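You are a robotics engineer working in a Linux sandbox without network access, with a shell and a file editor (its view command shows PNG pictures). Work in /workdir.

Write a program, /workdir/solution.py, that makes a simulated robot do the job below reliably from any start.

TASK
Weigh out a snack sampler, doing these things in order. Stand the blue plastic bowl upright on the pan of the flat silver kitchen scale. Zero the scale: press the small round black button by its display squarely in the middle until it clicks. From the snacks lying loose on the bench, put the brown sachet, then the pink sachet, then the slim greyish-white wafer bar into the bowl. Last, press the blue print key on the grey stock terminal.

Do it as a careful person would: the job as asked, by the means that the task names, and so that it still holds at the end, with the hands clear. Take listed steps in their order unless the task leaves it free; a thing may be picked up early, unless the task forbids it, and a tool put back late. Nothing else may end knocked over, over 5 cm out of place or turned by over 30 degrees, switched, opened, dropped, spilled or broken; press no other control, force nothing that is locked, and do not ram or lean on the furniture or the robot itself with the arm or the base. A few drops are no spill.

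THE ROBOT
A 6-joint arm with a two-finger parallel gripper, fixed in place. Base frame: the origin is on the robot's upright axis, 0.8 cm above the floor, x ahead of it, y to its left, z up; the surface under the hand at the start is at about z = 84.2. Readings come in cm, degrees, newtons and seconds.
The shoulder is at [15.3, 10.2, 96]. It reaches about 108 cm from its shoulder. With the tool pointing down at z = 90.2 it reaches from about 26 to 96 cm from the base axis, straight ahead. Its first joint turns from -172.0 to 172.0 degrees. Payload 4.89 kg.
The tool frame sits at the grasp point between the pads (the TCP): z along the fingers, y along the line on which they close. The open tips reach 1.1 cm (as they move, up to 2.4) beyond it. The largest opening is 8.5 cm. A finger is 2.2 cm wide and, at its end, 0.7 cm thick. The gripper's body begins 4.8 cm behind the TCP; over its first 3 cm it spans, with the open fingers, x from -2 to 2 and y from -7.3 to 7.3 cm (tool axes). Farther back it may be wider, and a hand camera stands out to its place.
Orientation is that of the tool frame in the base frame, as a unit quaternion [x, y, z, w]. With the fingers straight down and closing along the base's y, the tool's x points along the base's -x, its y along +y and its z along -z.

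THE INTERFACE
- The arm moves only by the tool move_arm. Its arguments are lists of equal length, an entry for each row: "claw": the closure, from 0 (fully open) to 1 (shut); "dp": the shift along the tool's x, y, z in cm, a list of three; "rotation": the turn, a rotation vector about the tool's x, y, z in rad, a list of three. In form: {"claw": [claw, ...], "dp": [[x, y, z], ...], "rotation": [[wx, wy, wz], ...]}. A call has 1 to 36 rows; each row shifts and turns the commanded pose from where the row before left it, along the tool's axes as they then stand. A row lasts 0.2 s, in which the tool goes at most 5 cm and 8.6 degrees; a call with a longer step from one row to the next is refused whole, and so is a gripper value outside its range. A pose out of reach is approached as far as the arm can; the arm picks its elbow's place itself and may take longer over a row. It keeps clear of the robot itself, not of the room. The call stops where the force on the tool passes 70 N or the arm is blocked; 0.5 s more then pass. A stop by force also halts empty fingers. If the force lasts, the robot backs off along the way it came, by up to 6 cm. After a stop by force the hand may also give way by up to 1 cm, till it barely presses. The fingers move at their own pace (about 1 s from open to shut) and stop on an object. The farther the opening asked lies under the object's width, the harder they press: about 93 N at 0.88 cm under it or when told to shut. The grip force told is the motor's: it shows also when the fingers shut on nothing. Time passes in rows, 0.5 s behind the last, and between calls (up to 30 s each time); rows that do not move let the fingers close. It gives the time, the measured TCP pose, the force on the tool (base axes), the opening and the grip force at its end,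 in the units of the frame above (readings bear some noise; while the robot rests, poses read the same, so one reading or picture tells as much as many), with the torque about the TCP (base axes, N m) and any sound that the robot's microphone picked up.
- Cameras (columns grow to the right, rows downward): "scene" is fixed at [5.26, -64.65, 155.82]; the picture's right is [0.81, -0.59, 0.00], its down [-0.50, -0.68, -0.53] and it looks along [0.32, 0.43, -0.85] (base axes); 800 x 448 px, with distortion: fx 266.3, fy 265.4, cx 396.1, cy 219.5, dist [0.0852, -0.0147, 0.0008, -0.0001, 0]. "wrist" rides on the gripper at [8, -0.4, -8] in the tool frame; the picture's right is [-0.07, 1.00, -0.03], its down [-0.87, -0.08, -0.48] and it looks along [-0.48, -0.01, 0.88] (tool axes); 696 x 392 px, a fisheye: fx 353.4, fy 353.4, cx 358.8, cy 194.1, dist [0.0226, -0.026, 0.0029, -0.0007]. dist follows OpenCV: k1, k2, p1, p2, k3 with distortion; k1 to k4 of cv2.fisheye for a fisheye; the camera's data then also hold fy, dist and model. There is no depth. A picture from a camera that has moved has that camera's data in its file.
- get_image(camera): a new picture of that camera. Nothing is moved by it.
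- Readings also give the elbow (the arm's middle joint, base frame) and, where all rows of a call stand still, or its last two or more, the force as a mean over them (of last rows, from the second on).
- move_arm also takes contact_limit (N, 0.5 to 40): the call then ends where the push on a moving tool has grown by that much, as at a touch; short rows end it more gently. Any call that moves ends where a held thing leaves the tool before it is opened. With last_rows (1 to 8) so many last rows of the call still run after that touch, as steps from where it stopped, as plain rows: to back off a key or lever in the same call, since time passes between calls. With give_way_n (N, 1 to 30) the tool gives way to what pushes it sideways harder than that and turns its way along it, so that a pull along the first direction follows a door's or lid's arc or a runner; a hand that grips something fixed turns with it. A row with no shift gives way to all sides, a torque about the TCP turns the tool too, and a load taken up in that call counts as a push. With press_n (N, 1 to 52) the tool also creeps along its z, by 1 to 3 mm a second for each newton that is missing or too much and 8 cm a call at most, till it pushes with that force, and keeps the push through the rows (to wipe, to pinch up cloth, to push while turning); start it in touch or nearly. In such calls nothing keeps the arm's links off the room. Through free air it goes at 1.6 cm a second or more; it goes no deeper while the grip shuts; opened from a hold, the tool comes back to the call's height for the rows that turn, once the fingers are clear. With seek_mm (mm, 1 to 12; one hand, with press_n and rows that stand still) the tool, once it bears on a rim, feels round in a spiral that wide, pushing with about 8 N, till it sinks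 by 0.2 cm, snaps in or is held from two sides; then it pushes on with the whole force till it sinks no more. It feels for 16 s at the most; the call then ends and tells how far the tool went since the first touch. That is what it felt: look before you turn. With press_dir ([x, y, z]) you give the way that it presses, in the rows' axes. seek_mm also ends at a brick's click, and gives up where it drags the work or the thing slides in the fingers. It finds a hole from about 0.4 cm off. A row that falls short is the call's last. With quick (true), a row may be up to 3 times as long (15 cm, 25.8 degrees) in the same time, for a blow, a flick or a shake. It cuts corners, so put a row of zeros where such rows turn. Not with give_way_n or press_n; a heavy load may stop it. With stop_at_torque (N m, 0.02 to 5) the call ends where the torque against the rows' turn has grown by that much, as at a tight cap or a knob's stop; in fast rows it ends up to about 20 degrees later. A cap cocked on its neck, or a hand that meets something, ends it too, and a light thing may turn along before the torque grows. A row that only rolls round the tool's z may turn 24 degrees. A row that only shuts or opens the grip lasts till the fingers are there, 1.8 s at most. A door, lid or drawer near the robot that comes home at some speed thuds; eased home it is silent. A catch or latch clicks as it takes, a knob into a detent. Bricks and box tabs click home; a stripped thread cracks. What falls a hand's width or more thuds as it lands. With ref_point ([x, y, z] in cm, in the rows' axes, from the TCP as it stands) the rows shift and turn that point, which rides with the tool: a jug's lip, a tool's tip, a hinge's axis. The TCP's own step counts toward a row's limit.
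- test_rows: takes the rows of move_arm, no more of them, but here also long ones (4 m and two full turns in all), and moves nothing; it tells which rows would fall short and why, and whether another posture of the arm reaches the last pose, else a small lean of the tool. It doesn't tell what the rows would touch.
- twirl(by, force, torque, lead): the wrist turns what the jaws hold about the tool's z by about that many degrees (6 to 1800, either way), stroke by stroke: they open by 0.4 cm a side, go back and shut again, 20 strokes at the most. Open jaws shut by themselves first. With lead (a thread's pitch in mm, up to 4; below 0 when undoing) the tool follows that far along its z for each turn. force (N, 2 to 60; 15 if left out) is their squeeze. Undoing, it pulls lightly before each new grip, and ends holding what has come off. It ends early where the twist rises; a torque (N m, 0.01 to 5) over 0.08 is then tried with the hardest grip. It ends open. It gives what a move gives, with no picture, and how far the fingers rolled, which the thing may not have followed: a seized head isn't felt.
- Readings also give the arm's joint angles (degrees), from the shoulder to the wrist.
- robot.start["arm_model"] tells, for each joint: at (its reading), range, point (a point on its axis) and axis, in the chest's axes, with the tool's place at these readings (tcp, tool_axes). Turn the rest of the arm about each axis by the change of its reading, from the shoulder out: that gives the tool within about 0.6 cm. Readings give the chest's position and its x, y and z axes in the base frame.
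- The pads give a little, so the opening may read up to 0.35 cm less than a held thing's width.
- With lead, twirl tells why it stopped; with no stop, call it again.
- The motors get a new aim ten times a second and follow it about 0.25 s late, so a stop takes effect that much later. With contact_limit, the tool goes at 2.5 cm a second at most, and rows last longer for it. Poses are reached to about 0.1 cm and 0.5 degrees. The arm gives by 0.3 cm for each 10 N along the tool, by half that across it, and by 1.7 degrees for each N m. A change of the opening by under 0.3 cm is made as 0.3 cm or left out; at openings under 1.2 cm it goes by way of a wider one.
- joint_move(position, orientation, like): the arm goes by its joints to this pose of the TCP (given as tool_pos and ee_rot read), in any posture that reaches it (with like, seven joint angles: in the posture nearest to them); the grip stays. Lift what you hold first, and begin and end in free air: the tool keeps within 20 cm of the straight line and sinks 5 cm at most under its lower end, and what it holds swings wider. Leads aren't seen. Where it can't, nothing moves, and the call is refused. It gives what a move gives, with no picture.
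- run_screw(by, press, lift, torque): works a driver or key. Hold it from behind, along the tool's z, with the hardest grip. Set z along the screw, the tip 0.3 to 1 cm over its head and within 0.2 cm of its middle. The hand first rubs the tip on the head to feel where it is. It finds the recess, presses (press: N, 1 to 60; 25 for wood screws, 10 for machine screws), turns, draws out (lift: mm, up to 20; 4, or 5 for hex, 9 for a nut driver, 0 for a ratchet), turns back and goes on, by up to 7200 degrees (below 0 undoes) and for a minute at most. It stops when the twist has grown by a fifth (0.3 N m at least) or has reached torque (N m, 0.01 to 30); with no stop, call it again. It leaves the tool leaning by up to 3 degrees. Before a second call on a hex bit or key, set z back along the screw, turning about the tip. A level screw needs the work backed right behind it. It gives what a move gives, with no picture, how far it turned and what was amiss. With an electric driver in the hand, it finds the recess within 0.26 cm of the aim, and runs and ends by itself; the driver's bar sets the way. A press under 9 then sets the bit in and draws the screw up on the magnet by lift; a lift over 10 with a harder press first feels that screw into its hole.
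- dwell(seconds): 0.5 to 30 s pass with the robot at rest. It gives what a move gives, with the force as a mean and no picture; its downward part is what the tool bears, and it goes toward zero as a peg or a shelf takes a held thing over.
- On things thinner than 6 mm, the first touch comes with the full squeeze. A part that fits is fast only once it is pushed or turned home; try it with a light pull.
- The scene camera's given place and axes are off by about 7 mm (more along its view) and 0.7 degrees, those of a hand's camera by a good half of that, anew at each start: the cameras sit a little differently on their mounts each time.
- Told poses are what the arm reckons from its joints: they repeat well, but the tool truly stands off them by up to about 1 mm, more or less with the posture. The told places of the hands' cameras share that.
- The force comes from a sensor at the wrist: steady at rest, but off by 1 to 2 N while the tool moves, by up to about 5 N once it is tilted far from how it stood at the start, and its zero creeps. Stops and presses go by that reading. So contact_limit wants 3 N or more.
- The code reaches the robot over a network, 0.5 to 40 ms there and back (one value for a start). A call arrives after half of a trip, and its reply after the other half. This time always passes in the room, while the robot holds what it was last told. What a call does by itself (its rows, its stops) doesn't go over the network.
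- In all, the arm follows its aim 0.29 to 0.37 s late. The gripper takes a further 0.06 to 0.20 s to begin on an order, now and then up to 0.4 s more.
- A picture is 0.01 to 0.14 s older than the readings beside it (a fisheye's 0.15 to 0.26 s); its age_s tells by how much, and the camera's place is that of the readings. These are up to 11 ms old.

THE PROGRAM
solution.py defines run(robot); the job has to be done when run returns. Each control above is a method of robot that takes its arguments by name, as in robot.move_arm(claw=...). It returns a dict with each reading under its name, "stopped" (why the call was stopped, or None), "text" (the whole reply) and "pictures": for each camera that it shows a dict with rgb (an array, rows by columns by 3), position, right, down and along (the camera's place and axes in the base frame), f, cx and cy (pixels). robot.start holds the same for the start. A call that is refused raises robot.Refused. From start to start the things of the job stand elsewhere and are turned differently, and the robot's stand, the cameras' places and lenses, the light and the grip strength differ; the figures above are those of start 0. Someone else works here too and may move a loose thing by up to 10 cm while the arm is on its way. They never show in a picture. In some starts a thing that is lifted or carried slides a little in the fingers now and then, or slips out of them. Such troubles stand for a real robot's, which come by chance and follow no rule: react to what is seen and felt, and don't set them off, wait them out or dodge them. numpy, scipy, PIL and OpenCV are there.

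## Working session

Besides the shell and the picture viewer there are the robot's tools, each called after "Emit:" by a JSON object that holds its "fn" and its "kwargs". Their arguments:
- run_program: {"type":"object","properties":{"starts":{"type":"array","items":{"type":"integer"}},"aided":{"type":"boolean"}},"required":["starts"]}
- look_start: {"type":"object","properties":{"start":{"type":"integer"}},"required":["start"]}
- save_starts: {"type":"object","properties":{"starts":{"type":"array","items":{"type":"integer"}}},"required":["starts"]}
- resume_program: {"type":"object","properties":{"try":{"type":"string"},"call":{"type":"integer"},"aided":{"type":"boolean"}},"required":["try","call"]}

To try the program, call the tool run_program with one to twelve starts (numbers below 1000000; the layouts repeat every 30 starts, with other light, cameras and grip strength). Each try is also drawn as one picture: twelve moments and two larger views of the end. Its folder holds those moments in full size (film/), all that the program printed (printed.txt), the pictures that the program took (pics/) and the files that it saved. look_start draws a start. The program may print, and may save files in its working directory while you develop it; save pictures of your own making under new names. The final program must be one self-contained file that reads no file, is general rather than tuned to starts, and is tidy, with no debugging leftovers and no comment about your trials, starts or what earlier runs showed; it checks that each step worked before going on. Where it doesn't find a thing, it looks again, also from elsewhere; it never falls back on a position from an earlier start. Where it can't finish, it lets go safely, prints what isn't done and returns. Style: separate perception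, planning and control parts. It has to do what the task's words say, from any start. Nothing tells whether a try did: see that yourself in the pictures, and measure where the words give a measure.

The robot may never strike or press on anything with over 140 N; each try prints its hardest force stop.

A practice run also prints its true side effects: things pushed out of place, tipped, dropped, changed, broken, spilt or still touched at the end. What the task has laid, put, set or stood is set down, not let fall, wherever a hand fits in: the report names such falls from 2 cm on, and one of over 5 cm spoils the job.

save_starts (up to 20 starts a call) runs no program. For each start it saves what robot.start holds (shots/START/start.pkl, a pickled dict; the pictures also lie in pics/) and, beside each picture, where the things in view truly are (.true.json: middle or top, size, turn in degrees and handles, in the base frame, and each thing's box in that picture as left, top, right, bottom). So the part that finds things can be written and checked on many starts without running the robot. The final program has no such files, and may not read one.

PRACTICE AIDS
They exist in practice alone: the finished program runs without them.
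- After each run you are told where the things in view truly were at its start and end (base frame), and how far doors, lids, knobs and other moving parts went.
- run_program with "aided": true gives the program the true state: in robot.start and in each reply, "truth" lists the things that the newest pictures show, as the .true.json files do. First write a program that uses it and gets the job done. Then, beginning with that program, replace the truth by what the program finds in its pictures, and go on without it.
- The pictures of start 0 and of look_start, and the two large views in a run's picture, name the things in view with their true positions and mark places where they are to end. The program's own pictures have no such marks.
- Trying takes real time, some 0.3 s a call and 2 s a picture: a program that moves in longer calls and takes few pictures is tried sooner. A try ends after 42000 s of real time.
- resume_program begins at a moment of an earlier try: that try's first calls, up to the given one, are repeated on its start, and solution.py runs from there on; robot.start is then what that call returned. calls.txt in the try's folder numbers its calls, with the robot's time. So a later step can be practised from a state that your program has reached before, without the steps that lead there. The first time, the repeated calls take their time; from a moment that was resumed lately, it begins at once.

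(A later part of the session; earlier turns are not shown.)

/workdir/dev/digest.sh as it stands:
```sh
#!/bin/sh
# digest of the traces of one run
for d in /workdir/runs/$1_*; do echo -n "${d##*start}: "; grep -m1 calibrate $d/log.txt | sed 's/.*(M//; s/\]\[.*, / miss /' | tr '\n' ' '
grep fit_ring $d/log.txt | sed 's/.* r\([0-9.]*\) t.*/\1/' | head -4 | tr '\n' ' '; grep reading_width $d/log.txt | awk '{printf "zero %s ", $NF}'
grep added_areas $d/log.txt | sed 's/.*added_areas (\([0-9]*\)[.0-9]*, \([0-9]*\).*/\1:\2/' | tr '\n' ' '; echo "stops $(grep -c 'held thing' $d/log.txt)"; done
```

Emit:
{"fn": "run_program", "kwargs": {"starts": [136,147,128,132,140,141,142,143,144,150,151,152]}}

```text
start 136: the program ran to its end; ended at 254 s after 190 calls; force stops 0; side effects: none; picture: runs/028_start136/film.png
truly, at the start (base frame, cm): plastic bowl middle [55.5, -14.2, 88.4], turned -53.0 degrees; kitchen scale pan top [45.9, -37.4, 87.2], turned -129.0 degrees; kitchen scale tare button middle [34.3, -35.2, 87.3], slid to -0.0 (shut 0.0, open 0.2); cocoa biscuit sachet middle [14.1, -53.4, 86.2], turned -36.0 degrees; sugar cracker sachet middle [91.2, 15.8, 86.2], turned 135.0 degrees; coconut wafer bar middle [76.8, -0.9, 86.3], turned 123.0 degrees; print key middle [83.7, -43.0, 89.7], slid to -0.0 (shut 0.0, open 0.3)
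truly, at the end (base frame, cm): plastic bowl middle [46.0, -37.2, 90.2], turned -52.0 degrees; kitchen scale tare button middle [34.3, -35.2, 87.3], slid to -0.0 (shut 0.0, open 0.2); cocoa biscuit sachet middle [46.0, -37.2, 89.3]; sugar cracker sachet middle [45.7, -37.1, 90.6]; coconut wafer bar middle [46.1, -37.1, 92.1]; print key middle [83.7, -43.0, 89.7], slid to -0.0 (shut 0.0, open 0.3); save key middle [86.8, -39.3, 89.7], slid to -0.0 (shut 0.0, open 0.3); plus key middle [88.2, -43.8, 89.7], slid to -0.0 (shut 0.0, open 0.3); minus key middle [91.5, -40.0, 89.7], slid to -0.0 (shut 0.0, open 0.3); clear key middle [89.9, -35.7, 89.7], slid to -0.0 (shut 0.0, open 0.3); terminal mode slider middle [91.7, -47.7, 90.1], slid to 0.0 (shut 0.0, open 1.6); stock terminal middle [91.0, -46.8, 91.1], turned -130.0 degrees; checked cloth middle [72.5, -34.1, 87.4], its own corners [[79.1, -42.4, 85.6], [67.4, -42.9, 85.7], [63.1, -25.3, 85.6], [83.9, -34.7, 89.8]], 36% lying open; terminal power switch middle [96.1, -42.4, 90.1], slid to 1.6 (shut 0.0, open 1.6); printer lid middle [105.7, -37.9, 95.0], turned to -0.0 degrees (shut 0.0, open 105.0); stock terminal cord middle [98.8, -60.4, 89.0]
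truly, parts that move: kitchen scale tare button slides from 0 (shut) to 2 (open) mm: -0 at the start, -0 to 2 on the way, -0 at the end; print key slides from 0 (shut) to 3 (open) mm: -0 at the start, -0 to 3 on the way, -0 at the end; scanner trigger slides from 0 (shut) to 4 (open) mm: -0 at the start, -0 to -0 on the way, -0 at the end; top bench drawer slides from 0 (shut) to 495 (open) mm: 0 at the start, 0 to 0 on the way, 0 at the end; foot charging pin slides from 0 (shut) to 3 (open) mm: -0 at the start, -0 to -0 on the way, -0 at the end; save key slides from 0 (shut) to 3 (open) mm: -0 at the start, -0 to -0 on the way, -0 at the end; clear key slides from 0 (shut) to 3 (open) mm: -0 at the start, -0 to -0 on the way, -0 at the end; plus key slides from 0 (shut) to 3 (open) mm: -0 at the start, -0 to -0 on the way, -0 at the end
[254s] All steps are done.

start 147: the program ran to its end; ended at 277 s after 206 calls; force stops 0; side effects: none; picture: runs/028_start147/film.png
truly, at the start (base frame, cm): plastic bowl middle [56.5, -10.5, 87.3], turned 42.0 degrees; kitchen scale pan top [42.5, -37.1, 86.0], turned -134.0 degrees; kitchen scale tare button middle [31.2, -33.8, 86.1], slid to -0.0 (shut 0.0, open 0.2); cocoa biscuit sachet middle [14.4, -51.4, 85.1], turned -34.0 degrees; sugar cracker sachet middle [79.0, 18.5, 85.1], turned 85.0 degrees; coconut wafer bar middle [71.5, -0.6, 85.1], turned 37.0 degrees; print key middle [79.6, -41.9, 88.5], slid to -0.0 (shut 0.0, open 0.3); checked cloth middle [68.4, -32.9, 86.3], its own corners [[75.0, -41.2, 84.5], [63.3, -41.7, 84.6], [59.1, -24.0, 84.5], [79.8, -33.6, 88.6]], 36% lying open; kitchen scale middle [41.2, -35.9, 85.1], turned -134.0 degrees; vanilla wafer box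 middle [81.9, -13.6, 85.8], turned -88.0 degrees
truly, at the end (base frame, cm): plastic bowl middle [42.4, -37.0, 89.1], turned 44.0 degrees; kitchen scale pan top [42.5, -37.1, 86.0], turned -134.0 degrees; sugar cracker sachet middle [42.1, -37.1, 89.5]; coconut wafer bar middle [42.5, -37.0, 91.2]; print key middle [79.6, -41.9, 88.5], slid to -0.0 (shut 0.0, open 0.3); save key middle [82.7, -38.2, 88.5], slid to -0.0 (shut 0.0, open 0.3); plus key middle [84.1, -42.7, 88.5], slid to -0.0 (shut 0.0, open 0.3); minus key middle [87.4, -38.9, 88.5], slid to -0.0 (shut 0.0, open 0.3); clear key middle [85.8, -34.6, 88.5], slid to -0.0 (shut 0.0, open 0.3); terminal mode slider middle [87.5, -46.6, 89.0], slid to 0.0 (shut 0.0, open 1.6); stock terminal middle [86.8, -45.7, 90.0], turned -131.0 degrees; terminal power switch middle [92.0, -41.3, 89.0], slid to 1.6 (shut 0.0, open 1.6); checked cloth middle [68.4, -32.9, 86.3], its own corners [[75.0, -41.2, 84.5], [63.3, -41.7, 84.6], [59.1, -24.0, 84.5], [79.8, -33.6, 88.6]], 36% lying open; printer lid middle [101.6, -36.9, 93.9], turned to -0.0 degrees (shut 0.0, open 105.0); stock terminal cord middle [94.5, -59.3, 87.9]; vanilla wafer box middle [81.9, -13.6, 85.8], turned -88.0 degrees
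truly, parts that move: kitchen scale tare button slides from 0 (shut) to 2 (open) mm: -0 at the start, -0 to 2 on the way, -0 at the end; print key slides from 0 (shut) to 3 (open) mm: -0 at the start, -0 to 3 on the way, -0 at the end; save key slides from 0 (shut) to 3 (open) mm: -0 at the start, -0 to -0 on the way, -0 at the end; clear key slides from 0 (shut) to 3 (open) mm: -0 at the start, -0 to -0 on the way, -0 at the end; plus key slides from 0 (shut) to 3 (open) mm: -0 at the start, -0 to -0 on the way, -0 at the end; minus key slides from 0 (shut) to 3 (open) mm: -0 at the start, -0 to -0 on the way, -0 at the end; terminal mode slider slides from 0 (shut) to 16 (open) mm: 0 at the start, 0 to 0 on the way, 0 at the end; terminal power switch slides from 0 (shut) to 16 (open) mm: 16 at the start, 16 to 16 on the way, 16 at the end
[277s] All steps are done.

start 128: the program ran to its end; ended at 252 s after 192 calls; force stops 0; side effects: none; picture: runs/028_start128/film.png
truly, at the start (base frame, cm): plastic bowl middle [47.1, -19.7, 87.1], turned 83.0 degrees; kitchen scale pan top [33.3, -42.7, 85.8], turned -139.0 degrees; kitchen scale tare button middle [22.3, -38.5, 86.0], slid to -0.0 (shut 0.0, open 0.2); cocoa biscuit sachet middle [0.9, -52.9, 84.9], turned 163.0 degrees; sugar cracker sachet middle [77.0, 13.3, 84.9], turned 151.0 degrees; coconut wafer bar middle [59.4, -13.5, 84.9], turned -124.0 degrees; print key middle [69.9, -54.1, 88.4], slid to -0.0 (shut 0.0, open 0.3); kitchen scale middle [32.1, -41.4, 84.9], turned -139.0 degrees; checked cloth middle [60.1, -43.6, 86.1], its own corners [[65.4, -52.8, 84.3], [53.8, -51.6, 84.4], [52.2, -33.5, 84.3], [71.3, -45.9, 88.5]], 36% lying open; save key middle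 [73.5, -50.9, 88.4], slid to -0.0 (shut 0.0, open 0.3); vanilla wafer box middle [73.7, -23.9, 85.6], turned 177.0 degrees; clear key middle [77.1, -47.8, 88.4], slid to -0.0 (shut 0.0, open 0.3); plus key middle [74.2, -55.6, 88.4], slid to -0.0 (shut 0.0, open 0.3); minus key middle [78.0, -52.3, 88.4], slid to -0.0 (shut 0.0, open 0.3); scanner trigger middle [39.1, -70.9, 87.3], slid to -0.0 (shut 0.0, open 0.4); barcode scanner middle [38.4, -69.0, 87.3], turned 176.0 degrees
truly, at the end (base frame, cm): plastic bowl middle [33.3, -42.5, 88.9], turned 84.0 degrees; sugar cracker sachet middle [33.0, -42.5, 89.2]; coconut wafer bar middle [33.3, -42.6, 90.8]; print key middle [69.9, -54.1, 88.4], slid to -0.0 (shut 0.0, open 0.3); save key middle [73.5, -50.9, 88.4], slid to -0.0 (shut 0.0, open 0.3); plus key middle [74.2, -55.6, 88.4], slid to -0.0 (shut 0.0, open 0.3); minus key middle [78.0, -52.3, 88.4], slid to -0.0 (shut 0.0, open 0.3); terminal mode slider middle [77.0, -59.9, 88.8], slid to 0.0 (shut 0.0, open 1.6); clear key middle [77.1, -47.8, 88.4], slid to -0.0 (shut 0.0, open 0.3); stock terminal middle [76.5, -58.9, 89.8], turned -139.0 degrees; terminal power switch middle [82.3, -55.4, 88.8], slid to 1.6 (shut 0.0, open 1.6); checked cloth middle [60.1, -43.6, 86.1], its own corners [[65.4, -52.8, 84.3], [53.8, -51.6, 84.4], [52.2, -33.5, 84.3], [71.3, -45.9, 88.5]], 36% lying open; foot charging pin middle [58.3, -64.9, 86.0], slid to -0.0 (shut 0.0, open 0.3); printer lid middle [92.4, -52.4, 93.7], turned to -0.0 degrees (shut 0.0, open 105.0); stock terminal plug middle [87.0, -73.4, 101.0], turned -139.0 degrees; stock terminal cord middle [82.1, -73.6, 87.7]
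truly, parts that move: kitchen scale tare button slides from 0 (shut) to 2 (open) mm: -0 at the start, -0 to 1.6 on the way, -0 at the end; print key slides from 0 (shut) to 3 (open) mm: -0 at the start, -0 to 2.6 on the way, -0 at the end; save key slides from 0 (shut) to 3 (open) mm: -0 at the start, -0 to -0 on the way, -0 at the end; clear key slides from 0 (shut) to 3 (open) mm: -0 at the start, -0 to -0 on the way, -0 at the end; plus key slides from 0 (shut) to 3 (open) mm: -0 at the start, -0 to -0 on the way, -0 at the end; minus key slides from 0 (shut) to 3 (open) mm: -0 at the start, -0 to -0 on the way, -0 at the end; scanner trigger slides from 0 (shut) to 4 (open) mm: -0 at the start, -0 to -0 on the way, -0 at the end; foot charging pin slides from 0 (shut) to 3 (open) mm: -0 at the start, -0 to -0 on the way, -0 at the end
[252s] All steps are done.

start 132: the program ran to its end; ended at 267 s after 203 calls; force stops 0; side effects: none; picture: runs/028_start132/film.png
truly, at the start (base frame, cm): plastic bowl middle [51.7, -22.1, 87.9], turned 34.0 degrees; kitchen scale pan top [38.2, -40.2, 86.7], turned -137.0 degrees; kitchen scale tare button middle [27.1, -36.4, 86.8], slid to -0.0 (shut 0.0, open 0.2); cocoa biscuit sachet middle [11.9, -46.9, 85.7], turned 23.0 degrees; sugar cracker sachet middle [95.7, 3.6, 85.7], turned 25.0 degrees; coconut wafer bar middle [63.5, -7.8, 85.8], turned 172.0 degrees; print key middle [75.8, -51.0, 89.2], slid to -0.0 (shut 0.0, open 0.3)
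truly, at the end (base frame, cm): plastic bowl middle [38.1, -39.9, 89.7], turned 36.0 degrees; sugar cracker sachet middle [37.9, -39.8, 90.1]; coconut wafer bar middle [38.4, -39.9, 91.6]; print key middle [75.8, -51.0, 89.2], slid to -0.0 (shut 0.0, open 0.3); save key middle [79.3, -47.8, 89.2], slid to -0.0 (shut 0.0, open 0.3); plus key middle [80.2, -52.4, 89.2], slid to -0.0 (shut 0.0, open 0.3); minus key middle [83.9, -49.1, 89.2], slid to -0.0 (shut 0.0, open 0.3); clear key middle [82.9, -44.6, 89.2], slid to -0.0 (shut 0.0, open 0.3); terminal mode slider middle [83.1, -56.7, 89.6], slid to 0.0 (shut 0.0, open 1.6); stock terminal middle [82.5, -55.7, 90.6], turned -138.0 degrees; checked cloth middle [65.8, -40.7, 86.9], its own corners [[71.3, -49.8, 85.2], [59.7, -48.8, 85.2], [57.7, -30.7, 85.2], [77.1, -42.8, 89.3]], 36% lying open; terminal power switch middle [88.2, -52.0, 89.6], slid to 1.6 (shut 0.0, open 1.6); printer lid middle [98.2, -48.9, 94.5], turned to -0.0 degrees (shut 0.0, open 105.0); stock terminal plug middle [93.3, -69.9, 101.9], turned -138.0 degrees; scanner trigger middle [48.8, -65.2, 88.2], slid to -0.0 (shut 0.0, open 0.4); vanilla wafer box middle [81.5, -22.4, 86.5], turned -126.0 degrees
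truly, parts that move: kitchen scale tare button slides from 0 (shut) to 2 (open) mm: -0 at the start, -0 to 1.9 on the way, -0 at the end; print key slides from 0 (shut) to 3 (open) mm: -0 at the start, -0 to 3 on the way, -0 at the end; scanner trigger slides from 0 (shut) to 4 (open) mm: -0 at the start, -0 to -0 on the way, -0 at the end; top bench drawer slides from 0 (shut) to 495 (open) mm: 0 at the start, 0 to 0 on the way, 0 at the end; save key slides from 0 (shut) to 3 (open) mm: -0 at the start, -0 to -0 on the way, -0 at the end; clear key slides from 0 (shut) to 3 (open) mm: -0 at the start, -0 to -0 on the way, -0 at the end; plus key slides from 0 (shut) to 3 (open) mm: -0 at the start, -0 to -0 on the way, -0 at the end; minus key slides from 0 (shut) to 3 (open) mm: -0 at the start, -0 to -0 on the way, -0 at the end
[49s] Setback while trying to stand the bowl on the scale: the bowl isn't where it stood
[267s] All steps are done.

start 140: the program ran to its end; ended at 275 s after 190 calls; force stops 0; side effects: none; picture: runs/028_start140/film.png
truly, at the start (base frame, cm): plastic bowl middle [51.2, -8.6, 88.3], turned 7.0 degrees; kitchen scale pan top [44.8, -35.2, 87.0], turned -127.0 degrees; kitchen scale tare button middle [33.2, -33.2, 87.2], slid to -0.0 (shut 0.0, open 0.2); cocoa biscuit sachet middle [17.6, -54.0, 86.1], turned -65.0 degrees; sugar cracker sachet middle [78.5, 15.4, 86.1], turned -33.0 degrees; coconut wafer bar middle [63.3, 2.3, 86.1], turned -146.0 degrees; print key middle [82.3, -40.7, 89.6], slid to -0.0 (shut 0.0, open 0.3); vanilla wafer box middle [85.3, -10.5, 86.8], turned -109.0 degrees; checked cloth middle [71.1, -31.7, 87.3], its own corners [[77.6, -40.0, 85.5], [66.0, -40.5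, 85.6], [61.8, -22.9, 85.5], [82.5, -32.4, 89.7]], 36% lying open
truly, at the end (base frame, cm): plastic bowl middle [45.1, -35.1, 90.1], turned 6.0 degrees; kitchen scale pan top [44.8, -35.2, 87.0], turned -127.0 degrees; kitchen scale tare button middle [33.2, -33.2, 87.2], slid to -0.0 (shut 0.0, open 0.2); sugar cracker sachet middle [44.9, -35.2, 90.5]; coconut wafer bar middle [45.1, -35.1, 92.2]; print key middle [82.3, -40.7, 89.6], slid to -0.0 (shut 0.0, open 0.3); save key middle [85.4, -37.1, 89.6], slid to -0.0 (shut 0.0, open 0.3); plus key middle [86.8, -41.6, 89.6], slid to -0.0 (shut 0.0, open 0.3); minus key middle [90.1, -37.8, 89.6], slid to -0.0 (shut 0.0, open 0.3); clear key middle [88.5, -33.4, 89.6], slid to -0.0 (shut 0.0, open 0.3); terminal mode slider middle [90.2, -45.4, 90.0], slid to 0.0 (shut 0.0, open 1.6); stock terminal middle [89.5, -44.5, 91.0], turned -131.0 degrees; checked cloth middle [71.1, -31.7, 87.3], its own corners [[77.6, -40.0, 85.5], [66.0, -40.5, 85.6], [61.8, -22.9, 85.5], [82.5, -32.4, 89.7]], 36% lying open; terminal power switch middle [94.7, -40.2, 90.0], slid to 1.6 (shut 0.0, open 1.6); printer lid middle [104.3, -35.7, 94.9], turned to -0.0 degrees (shut 0.0, open 105.0); stock terminal plug middle [102.0, -57.3, 102.2], turned -131.0 degrees
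truly, parts that move: kitchen scale tare button slides from 0 (shut) to 2 (open) mm: -0 at the start, -0 to 0.9 on the way, -0 at the end; print key slides from 0 (shut) to 3 (open) mm: -0 at the start, -0 to 2.1 on the way, -0 at the end; scanner trigger slides from 0 (shut) to 4 (open) mm: -0 at the start, -0 to -0 on the way, -0 at the end; top bench drawer slides from 0 (shut) to 495 (open) mm: 0 at the start, 0 to 0 on the way, 0 at the end; save key slides from 0 (shut) to 3 (open) mm: -0 at the start, -0 to -0 on the way, -0 at the end; clear key slides from 0 (shut) to 3 (open) mm: -0 at the start, -0 to -0 on the way, -0 at the end; plus key slides from 0 (shut) to 3 (open) mm: -0 at the start, -0 to -0 on the way, -0 at the end; ink pad lid turns from 0 (shut) to 170 (open) degrees: -0 at the start, -0 to -0 on the way, -0 at the end
[275s] All steps are done.

start 141: the program ran to its end; ended at 280 s after 219 calls; force stops 0; side effects: none; picture: runs/028_start141/film.png
truly, at the start (base frame, cm): plastic bowl middle [50.7, -21.8, 88.0], turned -103.0 degrees; kitchen scale pan top [42.0, -42.9, 86.8], turned -127.0 degrees; kitchen scale tare button middle [30.4, -41.0, 86.9], slid to -0.0 (shut 0.0, open 0.2); cocoa biscuit sachet middle [3.2, -67.2, 85.8], turned -25.0 degrees; sugar cracker sachet middle [69.6, 13.6, 85.8], turned 29.0 degrees; coconut wafer bar middle [80.4, 1.0, 85.9], turned -98.0 degrees; print key middle [80.4, -47.2, 89.3], slid to -0.0 (shut 0.0, open 0.3)
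truly, at the end (base frame, cm): plastic bowl middle [42.0, -42.6, 89.8], turned -102.0 degrees; kitchen scale pan top [42.0, -42.9, 86.8], turned -127.0 degrees; kitchen scale tare button middle [30.4, -41.0, 86.9], slid to -0.0 (shut 0.0, open 0.2); sugar cracker sachet middle [41.9, -42.6, 90.2]; coconut wafer bar middle [42.0, -42.5, 91.7]; print key middle [80.4, -47.2, 89.3], slid to -0.0 (shut 0.0, open 0.3); save key middle [83.4, -43.5, 89.3], slid to -0.0 (shut 0.0, open 0.3); plus key middle [85.0, -47.9, 89.3], slid to -0.0 (shut 0.0, open 0.3); minus key middle [88.1, -44.0, 89.3], slid to -0.0 (shut 0.0, open 0.3); clear key middle [86.4, -39.7, 89.3], slid to -0.0 (shut 0.0, open 0.3); terminal mode slider middle [88.6, -51.6, 89.7], slid to 0.0 (shut 0.0, open 1.6); stock terminal middle [87.8, -50.8, 90.7], turned -128.0 degrees; checked cloth middle [68.9, -38.7, 87.0], its own corners [[75.8, -46.8, 85.2], [64.2, -47.7, 85.3], [59.3, -30.2, 85.2], [80.4, -39.0, 89.4]], 36% lying open; terminal power switch middle [92.9, -46.2, 89.7], slid to 1.6 (shut 0.0, open 1.6); printer lid middle [102.3, -41.4, 94.6], turned to -0.0 degrees (shut 0.0, open 105.0); vanilla wafer box middle [80.6, -20.0, 86.6], turned -95.0 degrees
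truly, parts that move: kitchen scale tare button slides from 0 (shut) to 2 (open) mm: -0 at the start, -0 to 1.8 on the way, -0 at the end; print key slides from 0 (shut) to 3 (open) mm: -0 at the start, -0 to 1.8 on the way, -0 at the end; scanner trigger slides from 0 (shut) to 4 (open) mm: -0 at the start, -0 to -0 on the way, -0 at the end; top bench drawer slides from 0 (shut) to 495 (open) mm: 0 at the start, 0 to 0 on the way, 0 at the end; save key slides from 0 (shut) to 3 (open) mm: -0 at the start, -0 to -0 on the way, -0 at the end; clear key slides from 0 (shut) to 3 (open) mm: -0 at the start, -0 to -0 on the way, -0 at the end; plus key slides from 0 (shut) to 3 (open) mm: -0 at the start, -0 to -0 on the way, -0 at the end; minus key slides from 0 (shut) to 3 (open) mm: -0 at the start, -0 to -0 on the way, -0 at the end
[280s] All steps are done.

start 142: the program ran to its end; ended at 250 s after 190 calls; force stops 0; side effects: none; picture: runs/028_start142/film.png
truly, at the start (base frame, cm): plastic bowl middle [48.2, -15.8, 88.8], turned 64.0 degrees; kitchen scale pan top [40.4, -36.5, 87.5], turned -133.0 degrees; kitchen scale tare button middle [29.0, -33.4, 87.6], slid to -0.0 (shut 0.0, open 0.2); cocoa biscuit sachet middle [13.6, -48.4, 86.6], turned -11.0 degrees; sugar cracker sachet middle [81.3, 6.3, 86.6], turned -70.0 degrees; coconut wafer bar middle [58.1, -4.8, 86.6], turned 24.0 degrees; print key middle [78.8, -42.5, 90.0], slid to -0.0 (shut 0.0, open 0.3); kitchen scale middle [39.0, -35.2, 86.6], turned -133.0 degrees
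truly, at the end (base frame, cm): plastic bowl middle [40.7, -36.6, 90.6], turned 68.0 degrees; kitchen scale tare button middle [29.0, -33.4, 87.6], slid to -0.0 (shut 0.0, open 0.2); cocoa biscuit sachet middle [40.7, -36.6, 89.6]; sugar cracker sachet middle [40.5, -36.7, 90.9]; coconut wafer bar middle [40.8, -36.6, 92.5]; print key middle [78.8, -42.5, 90.0], slid to -0.0 (shut 0.0, open 0.3); save key middle [82.0, -38.9, 90.0], slid to -0.0 (shut 0.0, open 0.3); plus key middle [83.4, -43.4, 90.0], slid to -0.0 (shut 0.0, open 0.3); minus key middle [86.7, -39.6, 90.0], slid to -0.0 (shut 0.0, open 0.3); clear key middle [85.2, -35.2, 90.0], slid to -0.0 (shut 0.0, open 0.3); terminal mode slider middle [86.8, -47.3, 90.5], slid to 0.0 (shut 0.0, open 1.6); stock terminal middle [86.1, -46.4, 91.5], turned -131.0 degrees; terminal power switch middle [91.3, -42.1, 90.5], slid to 1.6 (shut 0.0, open 1.6); checked cloth middle [67.7, -33.4, 87.8], its own corners [[74.2, -41.8, 86.0], [62.6, -42.2, 86.1], [58.5, -24.5, 86.0], [79.2, -34.2, 90.1]], 36% lying open; printer lid middle [100.9, -37.7, 95.4], turned to -0.0 degrees (shut 0.0, open 105.0); stock terminal plug middle [98.5, -59.2, 102.7], turned -131.0 degrees
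truly, parts that move: kitchen scale tare button slides from 0 (shut) to 2 (open) mm: -0 at the start, -0 to 2 on the way, -0 at the end; print key slides from 0 (shut) to 3 (open) mm: -0 at the start, -0 to 2.1 on the way, -0 at the end; scanner trigger slides from 0 (shut) to 4 (open) mm: -0 at the start, -0 to -0 on the way, -0 at the end; foot charging pin slides from 0 (shut) to 3 (open) mm: -0 at the start, -0 to -0 on the way, -0 at the end; top bench drawer slides from 0 (shut) to 495 (open) mm: 0 at the start, 0 to 0 on the way, 0 at the end; save key slides from 0 (shut) to 3 (open) mm: -0 at the start, -0 to -0 on the way, -0 at the end; clear key slides from 0 (shut) to 3 (open) mm: -0 at the start, -0 to -0 on the way, -0 at the end; plus key slides from 0 (shut) to 3 (open) mm: -0 at the start, -0 to -0 on the way, -0 at the end
[250s] All steps are done.

start 143: the program ran to its end; ended at 279 s after 190 calls; force stops 0; side effects: none; picture: runs/028_start143/film.png
truly, at the start (base frame, cm): plastic bowl middle [40.6, -13.4, 87.1], turned 143.0 degrees; kitchen scale pan top [36.1, -37.8, 85.8], turned -131.0 degrees; kitchen scale tare button middle [24.6, -35.2, 85.9], slid to -0.0 (shut 0.0, open 0.2); cocoa biscuit sachet middle [3.8, -51.7, 84.9], turned -8.0 degrees; sugar cracker sachet middle [76.4, 3.9, 84.9], turned 33.0 degrees; coconut wafer bar middle [60.8, -3.1, 84.9], turned 58.0 degrees; print key middle [73.1, -44.2, 88.3], slid to -0.0 (shut 0.0, open 0.3); kitchen scale middle [34.7, -36.7, 84.9], turned -131.0 degrees; checked cloth middle [62.2, -34.9, 86.0], its own corners [[68.5, -43.4, 84.3], [56.9, -43.5, 84.4], [53.2, -25.8, 84.3], [73.6, -35.9, 88.4]], 36% lying open; scanner trigger middle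 [39.6, -60.9, 87.3], slid to -0.0 (shut 0.0, open 0.4); barcode scanner middle [38.3, -59.3, 87.3], turned -164.0 degrees
truly, at the end (base frame, cm): plastic bowl middle [35.8, -37.6, 88.9], turned 147.0 degrees; kitchen scale pan top [36.1, -37.8, 85.8], turned -131.0 degrees; kitchen scale tare button middle [24.6, -35.2, 85.9], slid to -0.0 (shut 0.0, open 0.2); sugar cracker sachet middle [35.3, -37.6, 89.2]; coconut wafer bar middle [35.8, -37.6, 90.9]; print key middle [73.1, -44.2, 88.3], slid to -0.0 (shut 0.0, open 0.3); plus key middle [77.6, -45.1, 88.3], slid to -0.0 (shut 0.0, open 0.3); save key middle [76.4, -40.6, 88.3], slid to -0.0 (shut 0.0, open 0.3); minus key middle [81.0, -41.4, 88.3], slid to -0.0 (shut 0.0, open 0.3); terminal mode slider middle [80.9, -49.1, 88.8], slid to 0.0 (shut 0.0, open 1.6); clear key middle [79.6, -37.0, 88.3], slid to -0.0 (shut 0.0, open 0.3); stock terminal middle [80.3, -48.2, 89.8], turned -132.0 degrees; terminal power switch middle [85.6, -44.0, 88.8], slid to 1.6 (shut 0.0, open 1.6); checked cloth middle [62.2, -34.9, 86.0], its own corners [[68.5, -43.4, 84.3], [56.9, -43.5, 84.4], [53.2, -25.8, 84.3], [73.6, -35.9, 88.4]], 36% lying open; printer lid middle [95.3, -39.8, 93.6], turned to -0.0 degrees (shut 0.0, open 105.0); stock terminal cord middle [87.6, -62.1, 87.7]
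truly, parts that move: kitchen scale tare button slides from 0 (shut) to 2 (open) mm: -0 at the start, -0 to 1.8 on the way, -0 at the end; print key slides from 0 (shut) to 3 (open) mm: -0 at the start, -0 to 3 on the way, -0 at the end; scanner trigger slides from 0 (shut) to 4 (open) mm: -0 at the start, -0 to -0 on the way, -0 at the end; top bench drawer slides from 0 (shut) to 495 (open) mm: 0 at the start, 0 to 0 on the way, 0 at the end; save key slides from 0 (shut) to 3 (open) mm: -0 at the start, -0 to -0 on the way, -0 at the end; second bench drawer slides from 0 (shut) to 495 (open) mm: 0 at the start, 0 to 0 on the way, 0 at the end; plus key slides from 0 (shut) to 3 (open) mm: -0 at the start, -0 to -0 on the way, -0 at the end; clear key slides from 0 (shut) to 3 (open) mm: -0 at the start, -0 to -0 on the way, -0 at the end
[279s] All steps are done.

start 144: the program ran to its end; ended at 262 s after 209 calls; force stops 0; side effects: none; picture: runs/028_start144/film.png
truly, at the start (base frame, cm): plastic bowl middle [43.1, -21.2, 88.8], turned 149.0 degrees; kitchen scale pan top [32.2, -43.5, 87.6], turned -141.0 degrees; kitchen scale tare button middle [21.4, -38.9, 87.7], slid to -0.0 (shut 0.0, open 0.2); cocoa biscuit sachet middle [-0.5, -55.0, 86.6], turned -1.0 degrees; sugar cracker sachet middle [69.7, 6.2, 86.6], turned -134.0 degrees; coconut wafer bar middle [53.9, -5.0, 86.7], turned -90.0 degrees; print key middle [68.8, -53.5, 90.1], slid to -0.0 (shut 0.0, open 0.3); kitchen scale middle [31.1, -42.1, 86.7], turned -141.0 degrees; checked cloth middle [58.9, -43.2, 87.8], its own corners [[64.3, -52.3, 86.1], [52.7, -51.3, 86.1], [50.8, -33.3, 86.1], [70.1, -45.3, 90.2]], 36% lying open
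truly, at the end (base frame, cm): plastic bowl middle [32.8, -43.2, 90.6], turned 149.0 degrees; kitchen scale tare button middle [21.4, -38.9, 87.7], slid to -0.0 (shut 0.0, open 0.2); sugar cracker sachet middle [32.6, -43.3, 91.0]; coconut wafer bar middle [32.6, -43.2, 92.6]; print key middle [68.8, -53.5, 90.1], slid to -0.0 (shut 0.0, open 0.3); plus key middle [73.2, -54.9, 90.1], slid to -0.0 (shut 0.0, open 0.3); save key middle [72.4, -50.3, 90.1], slid to -0.0 (shut 0.0, open 0.3); minus key middle [76.9, -51.6, 90.1], slid to -0.0 (shut 0.0, open 0.3); terminal mode slider middle [76.1, -59.2, 90.5], slid to 0.0 (shut 0.0, open 1.6); clear key middle [76.0, -47.1, 90.1], slid to -0.0 (shut 0.0, open 0.3); stock terminal middle [75.6, -58.2, 91.5], turned -138.0 degrees; terminal power switch middle [81.3, -54.5, 90.5], slid to 1.6 (shut 0.0, open 1.6); checked cloth middle [58.9, -43.2, 87.8], its own corners [[64.3, -52.3, 86.1], [52.7, -51.3, 86.1], [50.8, -33.3, 86.1], [70.1, -45.3, 90.2]], 36% lying open; foot charging pin middle [57.5, -64.6, 87.7], slid to -0.0 (shut 0.0, open 0.3); printer lid middle [91.3, -51.3, 95.4], turned to -0.0 degrees (shut 0.0, open 105.0); stock terminal cord middle [81.5, -72.7, 89.4]
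truly, parts that move: kitchen scale tare button slides from 0 (shut) to 2 (open) mm: -0 at the start, -0 to 1.8 on the way, -0 at the end; print key slides from 0 (shut) to 3 (open) mm: -0 at the start, -0 to 3 on the way, -0 at the end; scanner trigger slides from 0 (shut) to 4 (open) mm: -0 at the start, -0 to -0 on the way, -0 at the end; save key slides from 0 (shut) to 3 (open) mm: -0 at the start, -0 to -0 on the way, -0 at the end; clear key slides from 0 (shut) to 3 (open) mm: -0 at the start, -0 to -0 on the way, -0 at the end; plus key slides from 0 (shut) to 3 (open) mm: -0 at the start, -0 to -0 on the way, -0 at the end; top bench drawer slides from 0 (shut) to 495 (open) mm: 0 at the start, 0 to 0 on the way, 0 at the end; second bench drawer slides from 0 (shut) to 495 (open) mm: 0 at the start, 0 to 0 on the way, 0 at the end
[262s] All steps are done.

start 150: the program ran to its end; ended at 249 s after 190 calls; force stops 0; side effects: none; picture: runs/028_start150/film.png
truly, at the start (base frame, cm): plastic bowl middle [48.7, -7.2, 87.2], turned -127.0 degrees; kitchen scale pan top [40.4, -40.9, 86.0], turned -132.0 degrees; kitchen scale tare button middle [28.9, -38.1, 86.1], slid to -0.0 (shut 0.0, open 0.2); cocoa biscuit sachet middle [16.3, -68.9, 85.0], turned 121.0 degrees; sugar cracker sachet middle [66.6, 10.7, 85.0], turned 36.0 degrees; coconut wafer bar middle [60.0, -12.6, 85.1], turned -59.0 degrees; print key middle [78.0, -44.5, 88.5], slid to -0.0 (shut 0.0, open 0.3); vanilla wafer box middle [81.0, -15.6, 85.8], turned -142.0 degrees; stock card middle [89.3, -4.6, 84.2], turned 145.0 degrees
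truly, at the end (base frame, cm): plastic bowl middle [40.6, -41.3, 89.0], turned -130.0 degrees; sugar cracker sachet middle [40.5, -41.2, 89.4]; coconut wafer bar middle [40.6, -41.2, 90.9]; print key middle [78.0, -44.5, 88.5], slid to -0.0 (shut 0.0, open 0.3); save key middle [80.9, -40.8, 88.5], slid to -0.0 (shut 0.0, open 0.3); plus key middle [82.5, -45.2, 88.5], slid to -0.0 (shut 0.0, open 0.3); minus key middle [85.6, -41.3, 88.5], slid to -0.0 (shut 0.0, open 0.3); clear key middle [83.9, -37.0, 88.5], slid to -0.0 (shut 0.0, open 0.3); terminal mode slider middle [86.1, -49.0, 88.9], slid to 0.0 (shut 0.0, open 1.6); stock terminal middle [85.3, -48.1, 89.9], turned -129.0 degrees; terminal power switch middle [90.4, -43.6, 88.9], slid to 1.6 (shut 0.0, open 1.6); checked cloth middle [66.5, -35.9, 86.2], its own corners [[73.3, -44.1, 84.4], [61.7, -45.0, 84.5], [56.9, -27.4, 84.4], [77.9, -36.3, 88.6]], 36% lying open; printer lid middle [99.8, -38.8, 93.8], turned to -0.0 degrees (shut 0.0, open 105.0); stock terminal plug middle [98.3, -60.4, 101.2], turned -129.0 degrees; stock terminal cord middle [93.5, -61.5, 87.8]; vanilla wafer box middle [81.0, -15.6, 85.8], turned -142.0 degrees
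truly, parts that move: kitchen scale tare button slides from 0 (shut) to 2 (open) mm: -0 at the start, -0 to 1.2 on the way, -0 at the end; print key slides from 0 (shut) to 3 (open) mm: -0 at the start, -0 to 3 on the way, -0 at the end; scanner trigger slides from 0 (shut) to 4 (open) mm: -0 at the start, -0 to -0 on the way, -0 at the end; top bench drawer slides from 0 (shut) to 495 (open) mm: 0 at the start, 0 to 0 on the way, 0 at the end; save key slides from 0 (shut) to 3 (open) mm: -0 at the start, -0 to -0 on the way, -0 at the end; plus key slides from 0 (shut) to 3 (open) mm: -0 at the start, -0 to -0 on the way, -0 at the end; second bench drawer slides from 0 (shut) to 495 (open) mm: 0 at the start, 0 to 0 on the way, 0 at the end; clear key slides from 0 (shut) to 3 (open) mm: -0 at the start, -0 to -0 on the way, -0 at the end
[249s] All steps are done.

start 151: the program ran to its end; ended at 244 s after 191 calls; force stops 0; side effects: none; picture: runs/028_start151/film.png
truly, at the start (base frame, cm): plastic bowl middle [54.2, -11.3, 87.4], turned -21.0 degrees; kitchen scale pan top [42.4, -37.1, 86.1], turned -137.0 degrees; kitchen scale tare button middle [31.3, -33.1, 86.2], slid to -0.0 (shut 0.0, open 0.2); cocoa biscuit sachet middle [11.7, -63.7, 85.2], turned -125.0 degrees; sugar cracker sachet middle [80.4, 24.8, 85.2], turned -55.0 degrees; coconut wafer bar middle [59.0, 2.4, 85.2], turned -156.0 degrees; print key middle [80.2, -43.5, 88.6], slid to -0.0 (shut 0.0, open 0.3); kitchen scale middle [41.1, -35.7, 85.2], turned -137.0 degrees; scanner trigger middle [48.6, -60.4, 87.6], slid to -0.0 (shut 0.0, open 0.4); barcode scanner middle [46.6, -60.0, 87.6], turned -125.0 degrees
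truly, at the end (base frame, cm): plastic bowl middle [42.7, -37.1, 89.2], turned -23.0 degrees; kitchen scale tare button middle [31.3, -33.1, 86.2], slid to -0.0 (shut 0.0, open 0.2); cocoa biscuit sachet middle [42.4, -37.1, 88.3]; sugar cracker sachet middle [43.3, -37.1, 89.7]; coconut wafer bar middle [42.5, -37.5, 91.1]; print key middle [80.2, -43.5, 88.6], slid to -0.0 (shut 0.0, open 0.3); save key middle [83.5, -39.9, 88.6], slid to -0.0 (shut 0.0, open 0.3); plus key middle [84.7, -44.5, 88.6], slid to -0.0 (shut 0.0, open 0.3); minus key middle [88.1, -40.8, 88.6], slid to -0.0 (shut 0.0, open 0.3); clear key middle [86.7, -36.4, 88.6], slid to -0.0 (shut 0.0, open 0.3); terminal mode slider middle [88.0, -48.4, 89.1], slid to 0.0 (shut 0.0, open 1.6); stock terminal middle [87.3, -47.5, 90.1], turned -133.0 degrees; checked cloth middle [69.4, -34.1, 86.4], its own corners [[75.6, -42.7, 84.6], [64.0, -42.7, 84.7], [60.4, -24.9, 84.6], [80.8, -35.2, 88.7]], 36% lying open; terminal power switch middle [92.7, -43.4, 89.1], slid to 1.6 (shut 0.0, open 1.6); printer lid middle [102.4, -39.3, 94.0], turned to -0.0 degrees (shut 0.0, open 105.0); stock terminal cord middle [94.6, -61.5, 88.0]
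truly, parts that move: kitchen scale tare button slides from 0 (shut) to 2 (open) mm: -0 at the start, -0 to 1.5 on the way, -0 at the end; print key slides from 0 (shut) to 3 (open) mm: -0 at the start, -0 to 3 on the way, -0 at the end; scanner trigger slides from 0 (shut) to 4 (open) mm: -0 at the start, -0 to -0 on the way, -0 at the end; foot charging pin slides from 0 (shut) to 3 (open) mm: -0 at the start, -0 to -0 on the way, -0 at the end; top bench drawer slides from 0 (shut) to 495 (open) mm: 0 at the start, 0 to 0 on the way, 0 at the end; save key slides from 0 (shut) to 3 (open) mm: -0 at the start, -0 to -0 on the way, -0 at the end; clear key slides from 0 (shut) to 3 (open) mm: -0 at the start, -0 to -0 on the way, -0 at the end; plus key slides from 0 (shut) to 3 (open) mm: -0 at the start, -0 to -0 on the way, -0 at the end
[244s] All steps are done.

start 152: the program ran to its end; ended at 269 s after 190 calls; force stops 0; side effects: none; picture: runs/028_start152/film.png
truly, at the start (base frame, cm): plastic bowl middle [52.7, -15.7, 88.6], turned 40.0 degrees; kitchen scale pan top [35.6, -38.1, 87.3], turned -138.0 degrees; kitchen scale tare button middle [24.6, -34.0, 87.4], slid to -0.0 (shut 0.0, open 0.2); cocoa biscuit sachet middle [9.4, -51.6, 86.4], turned -7.0 degrees; sugar cracker sachet middle [82.6, 17.0, 86.4], turned -39.0 degrees; coconut wafer bar middle [80.1, -6.0, 86.4], turned 124.0 degrees; print key middle [71.8, -48.8, 89.8], slid to -0.0 (shut 0.0, open 0.3); checked cloth middle [61.9, -38.5, 87.6], its own corners [[67.3, -47.6, 85.8], [55.7, -46.6, 85.9], [53.8, -28.5, 85.8], [73.1, -40.7, 89.9]], 36% lying open; kitchen scale middle [34.4, -36.7, 86.4], turned -138.0 degrees
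truly, at the end (base frame, cm): plastic bowl middle [35.2, -38.0, 90.4], turned 42.0 degrees; sugar cracker sachet middle [35.1, -38.0, 90.7]; coconut wafer bar middle [35.3, -38.0, 92.4]; print key middle [71.8, -48.8, 89.8], slid to -0.0 (shut 0.0, open 0.3); plus key middle [76.2, -50.3, 89.8], slid to -0.0 (shut 0.0, open 0.3); save key middle [75.3, -45.6, 89.8], slid to -0.0 (shut 0.0, open 0.3); minus key middle [79.9, -46.9, 89.8], slid to -0.0 (shut 0.0, open 0.3); terminal mode slider middle [79.1, -54.5, 90.3], slid to 0.0 (shut 0.0, open 1.6); clear key middle [78.9, -42.4, 89.8], slid to -0.0 (shut 0.0, open 0.3); stock terminal middle [78.5, -53.6, 91.3], turned -138.0 degrees; terminal power switch middle [84.2, -49.9, 90.3], slid to 1.6 (shut 0.0, open 1.6); checked cloth middle [61.9, -38.5, 87.6], its own corners [[67.3, -47.6, 85.8], [55.7, -46.6, 85.9], [53.8, -28.5, 85.8], [73.1, -40.7, 89.9]], 36% lying open; printer lid middle [94.2, -46.7, 95.2], turned to -0.0 degrees (shut 0.0, open 105.0); stock terminal plug middle [89.3, -67.8, 102.5], turned -138.0 degrees; barcode scanner middle [41.7, -58.0, 88.8], turned -116.0 degrees; scanner trigger middle [43.8, -58.1, 88.8], slid to -0.0 (shut 0.0, open 0.4)
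truly, parts that move: kitchen scale tare button slides from 0 (shut) to 2 (open) mm: -0 at the start, -0 to 1.5 on the way, -0 at the end; print key slides from 0 (shut) to 3 (open) mm: -0 at the start, -0 to 3 on the way, -0 at the end; scanner trigger slides from 0 (shut) to 4 (open) mm: -0 at the start, -0 to -0 on the way, -0 at the end; save key slides from 0 (shut) to 3 (open) mm: -0 at the start, -0 to -0 on the way, -0 at the end; top bench drawer slides from 0 (shut) to 495 (open) mm: 0 at the start, 0 to 0 on the way, 0 at the end; clear key slides from 0 (shut) to 3 (open) mm: -0 at the start, -0 to -0 on the way, -0 at the end; plus key slides from 0 (shut) to 3 (open) mm: -0 at the start, -0 to -0 on the way, -0 at the end; minus key slides from 0 (shut) to 3 (open) mm: -0 at the start, -0 to -0 on the way, -0 at the end
[269s] All steps are done.
```

```bash
cd /workdir/dev && ./digest.sh 028; cat t_end.py; python t_end.py '028_*' 4; grep -h "slide_in_grip" ../runs/028_*/log.txt | awk '{print $4,$5}' | tr '\n' ' '; echo; grep -v "carry\|grip<" ../runs/028_start132/log.txt | sed -n 1,45p | cut -c1-200
```

```text
128: [-0.07  0.03  0.34 miss 0.357) 7.39 7.41 7.40 7.42 zero 2.820 63:0 64:0 32:0 stops 0
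132: [-0.06  0.26  0.1  miss 0.474) 7.44 7.44 7.42 7.47 zero 2.820 66:0 65:0 29:0 stops 0
136: [ 0.1  -0.01 -0.06 miss 0.349) 7.41 7.41 7.43 7.42 zero 2.880 66:0 63:0 31:0 stops 0
140: [-0.59  0.16 -0.15 miss 0.349) 7.39 7.39 7.39 7.41 zero 2.820 65:0 71:0 35:0 stops 0
141: [-0.12 -0.24 -0.03 miss 0.244) 7.43 7.43 7.43 7.43 zero 2.820 67:0 67:0 35:0 stops 0
142: [-0.04 -0.23  0.1  miss 0.204) 7.46 7.56 7.45 7.46 zero 2.820 68:0 73:0 38:0 stops 0
143: [-0.48  0.06  0.09 miss 0.220) 7.39 7.44 7.38 7.39 zero 2.820 64:0 56:0 30:0 stops 0
144: [-0.34  0.09  0.43 miss 0.185) 7.41 7.44 7.41 7.43 zero 2.820 65:0 71:0 35:0 stops 0
147: [-0.12 -0.27 -0.29 miss 0.326) 7.46 7.55 7.43 7.45 zero 2.820 67:0 65:0 33:0 stops 0
150: [ 0.21 -0.12 -0.36 miss 0.299) 7.47 7.52 7.44 7.46 zero 2.820 65:0 71:0 32:0 stops 0
151: [-0.49 -0.41  0.7  miss 0.455) 7.41 7.42 7.41 7.41 zero 2.880 63:0 66:0 29:0 stops 0
152: [-0.27  0.16 -0.13 miss 0.454) 7.45 7.53 7.44 7.45 zero 2.880 68:0 74:0 35:0 stops 0
from common import *
ims=[];lab=[]
for i,sh in runs(sys.argv[1]):
    ks=[k for k,s in enumerate(sh) if 'look_into_bowl' in s['tag']]
    for k in ks[-int(sys.argv[2]):]:
        ims.append(cv2.cvtColor(sh[k]['pic']['rgb'][:330,170:550],cv2.COLOR_RGB2BGR)); lab.append(f'{i} {k}')
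mont(ims,6,'/workdir/view/a.png',lab,0.68)
brown sachet brown sachet pink sachet pink sachet wafer bar wafer bar brown sachet brown sachet pink sachet pink sachet wafer bar wafer bar brown sachet brown sachet pink sachet pink sachet wafer bar wafer bar brown sachet brown sachet pink sachet pink sachet wafer bar wafer bar brown sachet brown sachet pink sachet pink sachet wafer bar wafer bar brown sachet brown sachet pink sachet pink sachet wafer bar wafer bar brown sachet brown sachet pink sachet pink sachet wafer bar wafer bar brown sachet brown sachet pink sachet pink sachet wafer bar wafer bar brown sachet brown sachet pink sachet pink sachet wafer bar wafer bar brown sachet brown sachet pink sachet pink sachet wafer bar wafer bar brown sachet brown sachet pink sachet pink sachet wafer bar wafer bar brown sachet brown sachet pink sachet pink sachet wafer bar wafer bar 
   3.4 #2   surface_height (85.850, 0.600)
   9.1 #3   scan kitchen scale (S1[ 36.65 -38.3   87.65] a130 s0.72 z1.00, S1[ 40.15 -42.15  87.65] a130 s0.25 z1.00)
   9.1 #3   refine S1[ 36.7  -38.3   87.65] a133 s0.72 z0.97
  12.2 #4   find_scale Scale[ 26.52 -35.59  87.65] a-46 pan[ 37.7  -39.26  87.48]
  38.4 #11  calibrate (M[-0.06  0.26  0.1 ][-0.3  -0.26 -0.32], [ 27.08 -36.36  86.73], 0.474)
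  38.4 #11  find_scale Scale[ 27.09 -36.36  86.73] a-46 pan[ 38.27 -40.02  86.56]
  41.4 #12  scan blue bowl (S1[ 51.46 -22.22  90.86] a0 s0.95 z1.00)
  41.4 #12  refine S1[ 51.62 -22.07  90.86] a0 s0.95 z1.01
  43.9 #13  fit_ring (R[ 51.65 -22.1   90.73] r7.44 t0.3, 1.000)
  43.9 #13  bowl_sides (90, -90)
  49.1 #14  fit_ring (R[ 51.65 -22.1   90.73] r7.44 t0.0, 0.000)
  49.1 #14  PRINT Setback while trying to stand the bowl on the scale: the bowl isn't where it stood
  54.2 #15  scan blue bowl (S1[ 55.15 -17.55  90.86] a0 s0.97 z1.00)
  54.2 #15  refine S1[ 55.03 -17.56  90.86] a0 s0.97 z1.01
  56.8 #16  fit_ring (R[ 55.08 -17.58  90.8 ] r7.42 t0.1, 1.000)
  56.8 #16  bowl_sides (-90, 90)
  61.1 #17  fit_ring (R[ 55.12 -17.57  90.8 ] r7.47 t0.0, 0.589)
  63.4 #17  feel<move_bowl<stand_bowl [ 51.36 -23.69  90.61] F [0.8, 0.2, -1.5] w 3.64 0.0   
  69.9 #17  holds True 15.1
  69.9 #17  way_is_clear True
  76.7 #17  feel<move_bowl<stand_bowl [ 34.58 -46.04  92.41] F [1.0, 0.1, -1.1] w 0.64 14.8  stopped in row 16: the force on the tool 
  84.0 #18  scan blue bowl (S1[ 38.61 -40.72  90.86] a0 s0.68 z1.00)
  84.0 #18  refine S1[ 38.53 -40.32  90.86] a0 s0.68 z1.09
  86.8 #19  fit_ring (R[ 38.18 -39.97  92.63] r7.41 t0.3, 1.000)
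  89.9 #20  find_scale Scale[ 27.08 -36.36  86.73] a-46 pan[ 38.27 -40.02  86.56]
  98.3 #21  feel<press<zero_scale [ 27.03 -36.3   89.68] F [-0.3, 0.3, -0.2] w 0.0 27.9   
  99.9 #21  push_till_click<press<zero_scale [ 27.01 -36.27  89.03] F [0.2, 1.3, 4.0] w 0.0 23.6 5  click
 107.1 #22  find_scale Scale[ 27.06 -36.34  86.73] a-46 pan[ 38.24 -40.    86.56]
 107.1 #22  reading_width 2.820
 109.9 #23  fit_ring (R[ 38.2  -39.92  92.63] r7.42 t0.0, 1.000)
 114.5 #24  scan brown sachet (S3[ 11.95 -46.92  85.76] a110 s0.68 z1.00, S3[ 14.05 -51.82  85.76] a290 s0.29 z1.00)
 114.5 #24  refine S3[ 11.88 -46.78  85.76] a113 s0.68 z1.00
 117.6 #25  scan brown sachet (S3[ 11.88 -46.78  85.76] a110 s0.65 z1.00)
 117.6 #25  refine S3[ 11.89 -46.82  85.76] a113 s0.65 z0.99
 123.3 #25  feel<take<put_in_bowl [ 11.83 -46.85  85.9 ] F [-0.3, 0.7, 0.5] w 8.52 0.1  stopped in row 19: the force on the tool 
 132.3 #25  pinch<take<put_in_bowl [ 11.86 -46.83  87.06] F [0.1, -0.3, -0.5] w 4.4 0.5   
 137.1 #27  slide_in_grip brown sachet (-0.000, 0.642)
 140.8 #28  slide_in_grip brown sachet (-0.300, 0.407)
 140.8 #28  fit_ring (R[ 38.19 -39.93  92.63] r7.41 t0.0, 0.589)
 145.9 #28  feel<lay_in_bowl<put_in_bowl [ 38.21 -40.01  90.03] F [-0.2, 0.8, -0.5] w 4.4 0.4   
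 154.0 #29  fit_ring (R[ 38.22 -39.91  92.63] r7.43 t0.0, 1.000)
 154.0 #29  added_areas (66.938, 0.000)
 160.9 #30  scan pink sachet (S4[95.7   3.45 85.76] a110 s0.66 z1.00, S4[97.8  -2.15 85.76] a290 s0.11 z1.00)
 160.9 #30  refine S4[95.58  3.56 85.76] a113 s0.66 z0.99
 166.7 #31  scan pink sachet (S4[95.58  3.26 85.76] a110 s0.56 z1.00)
```

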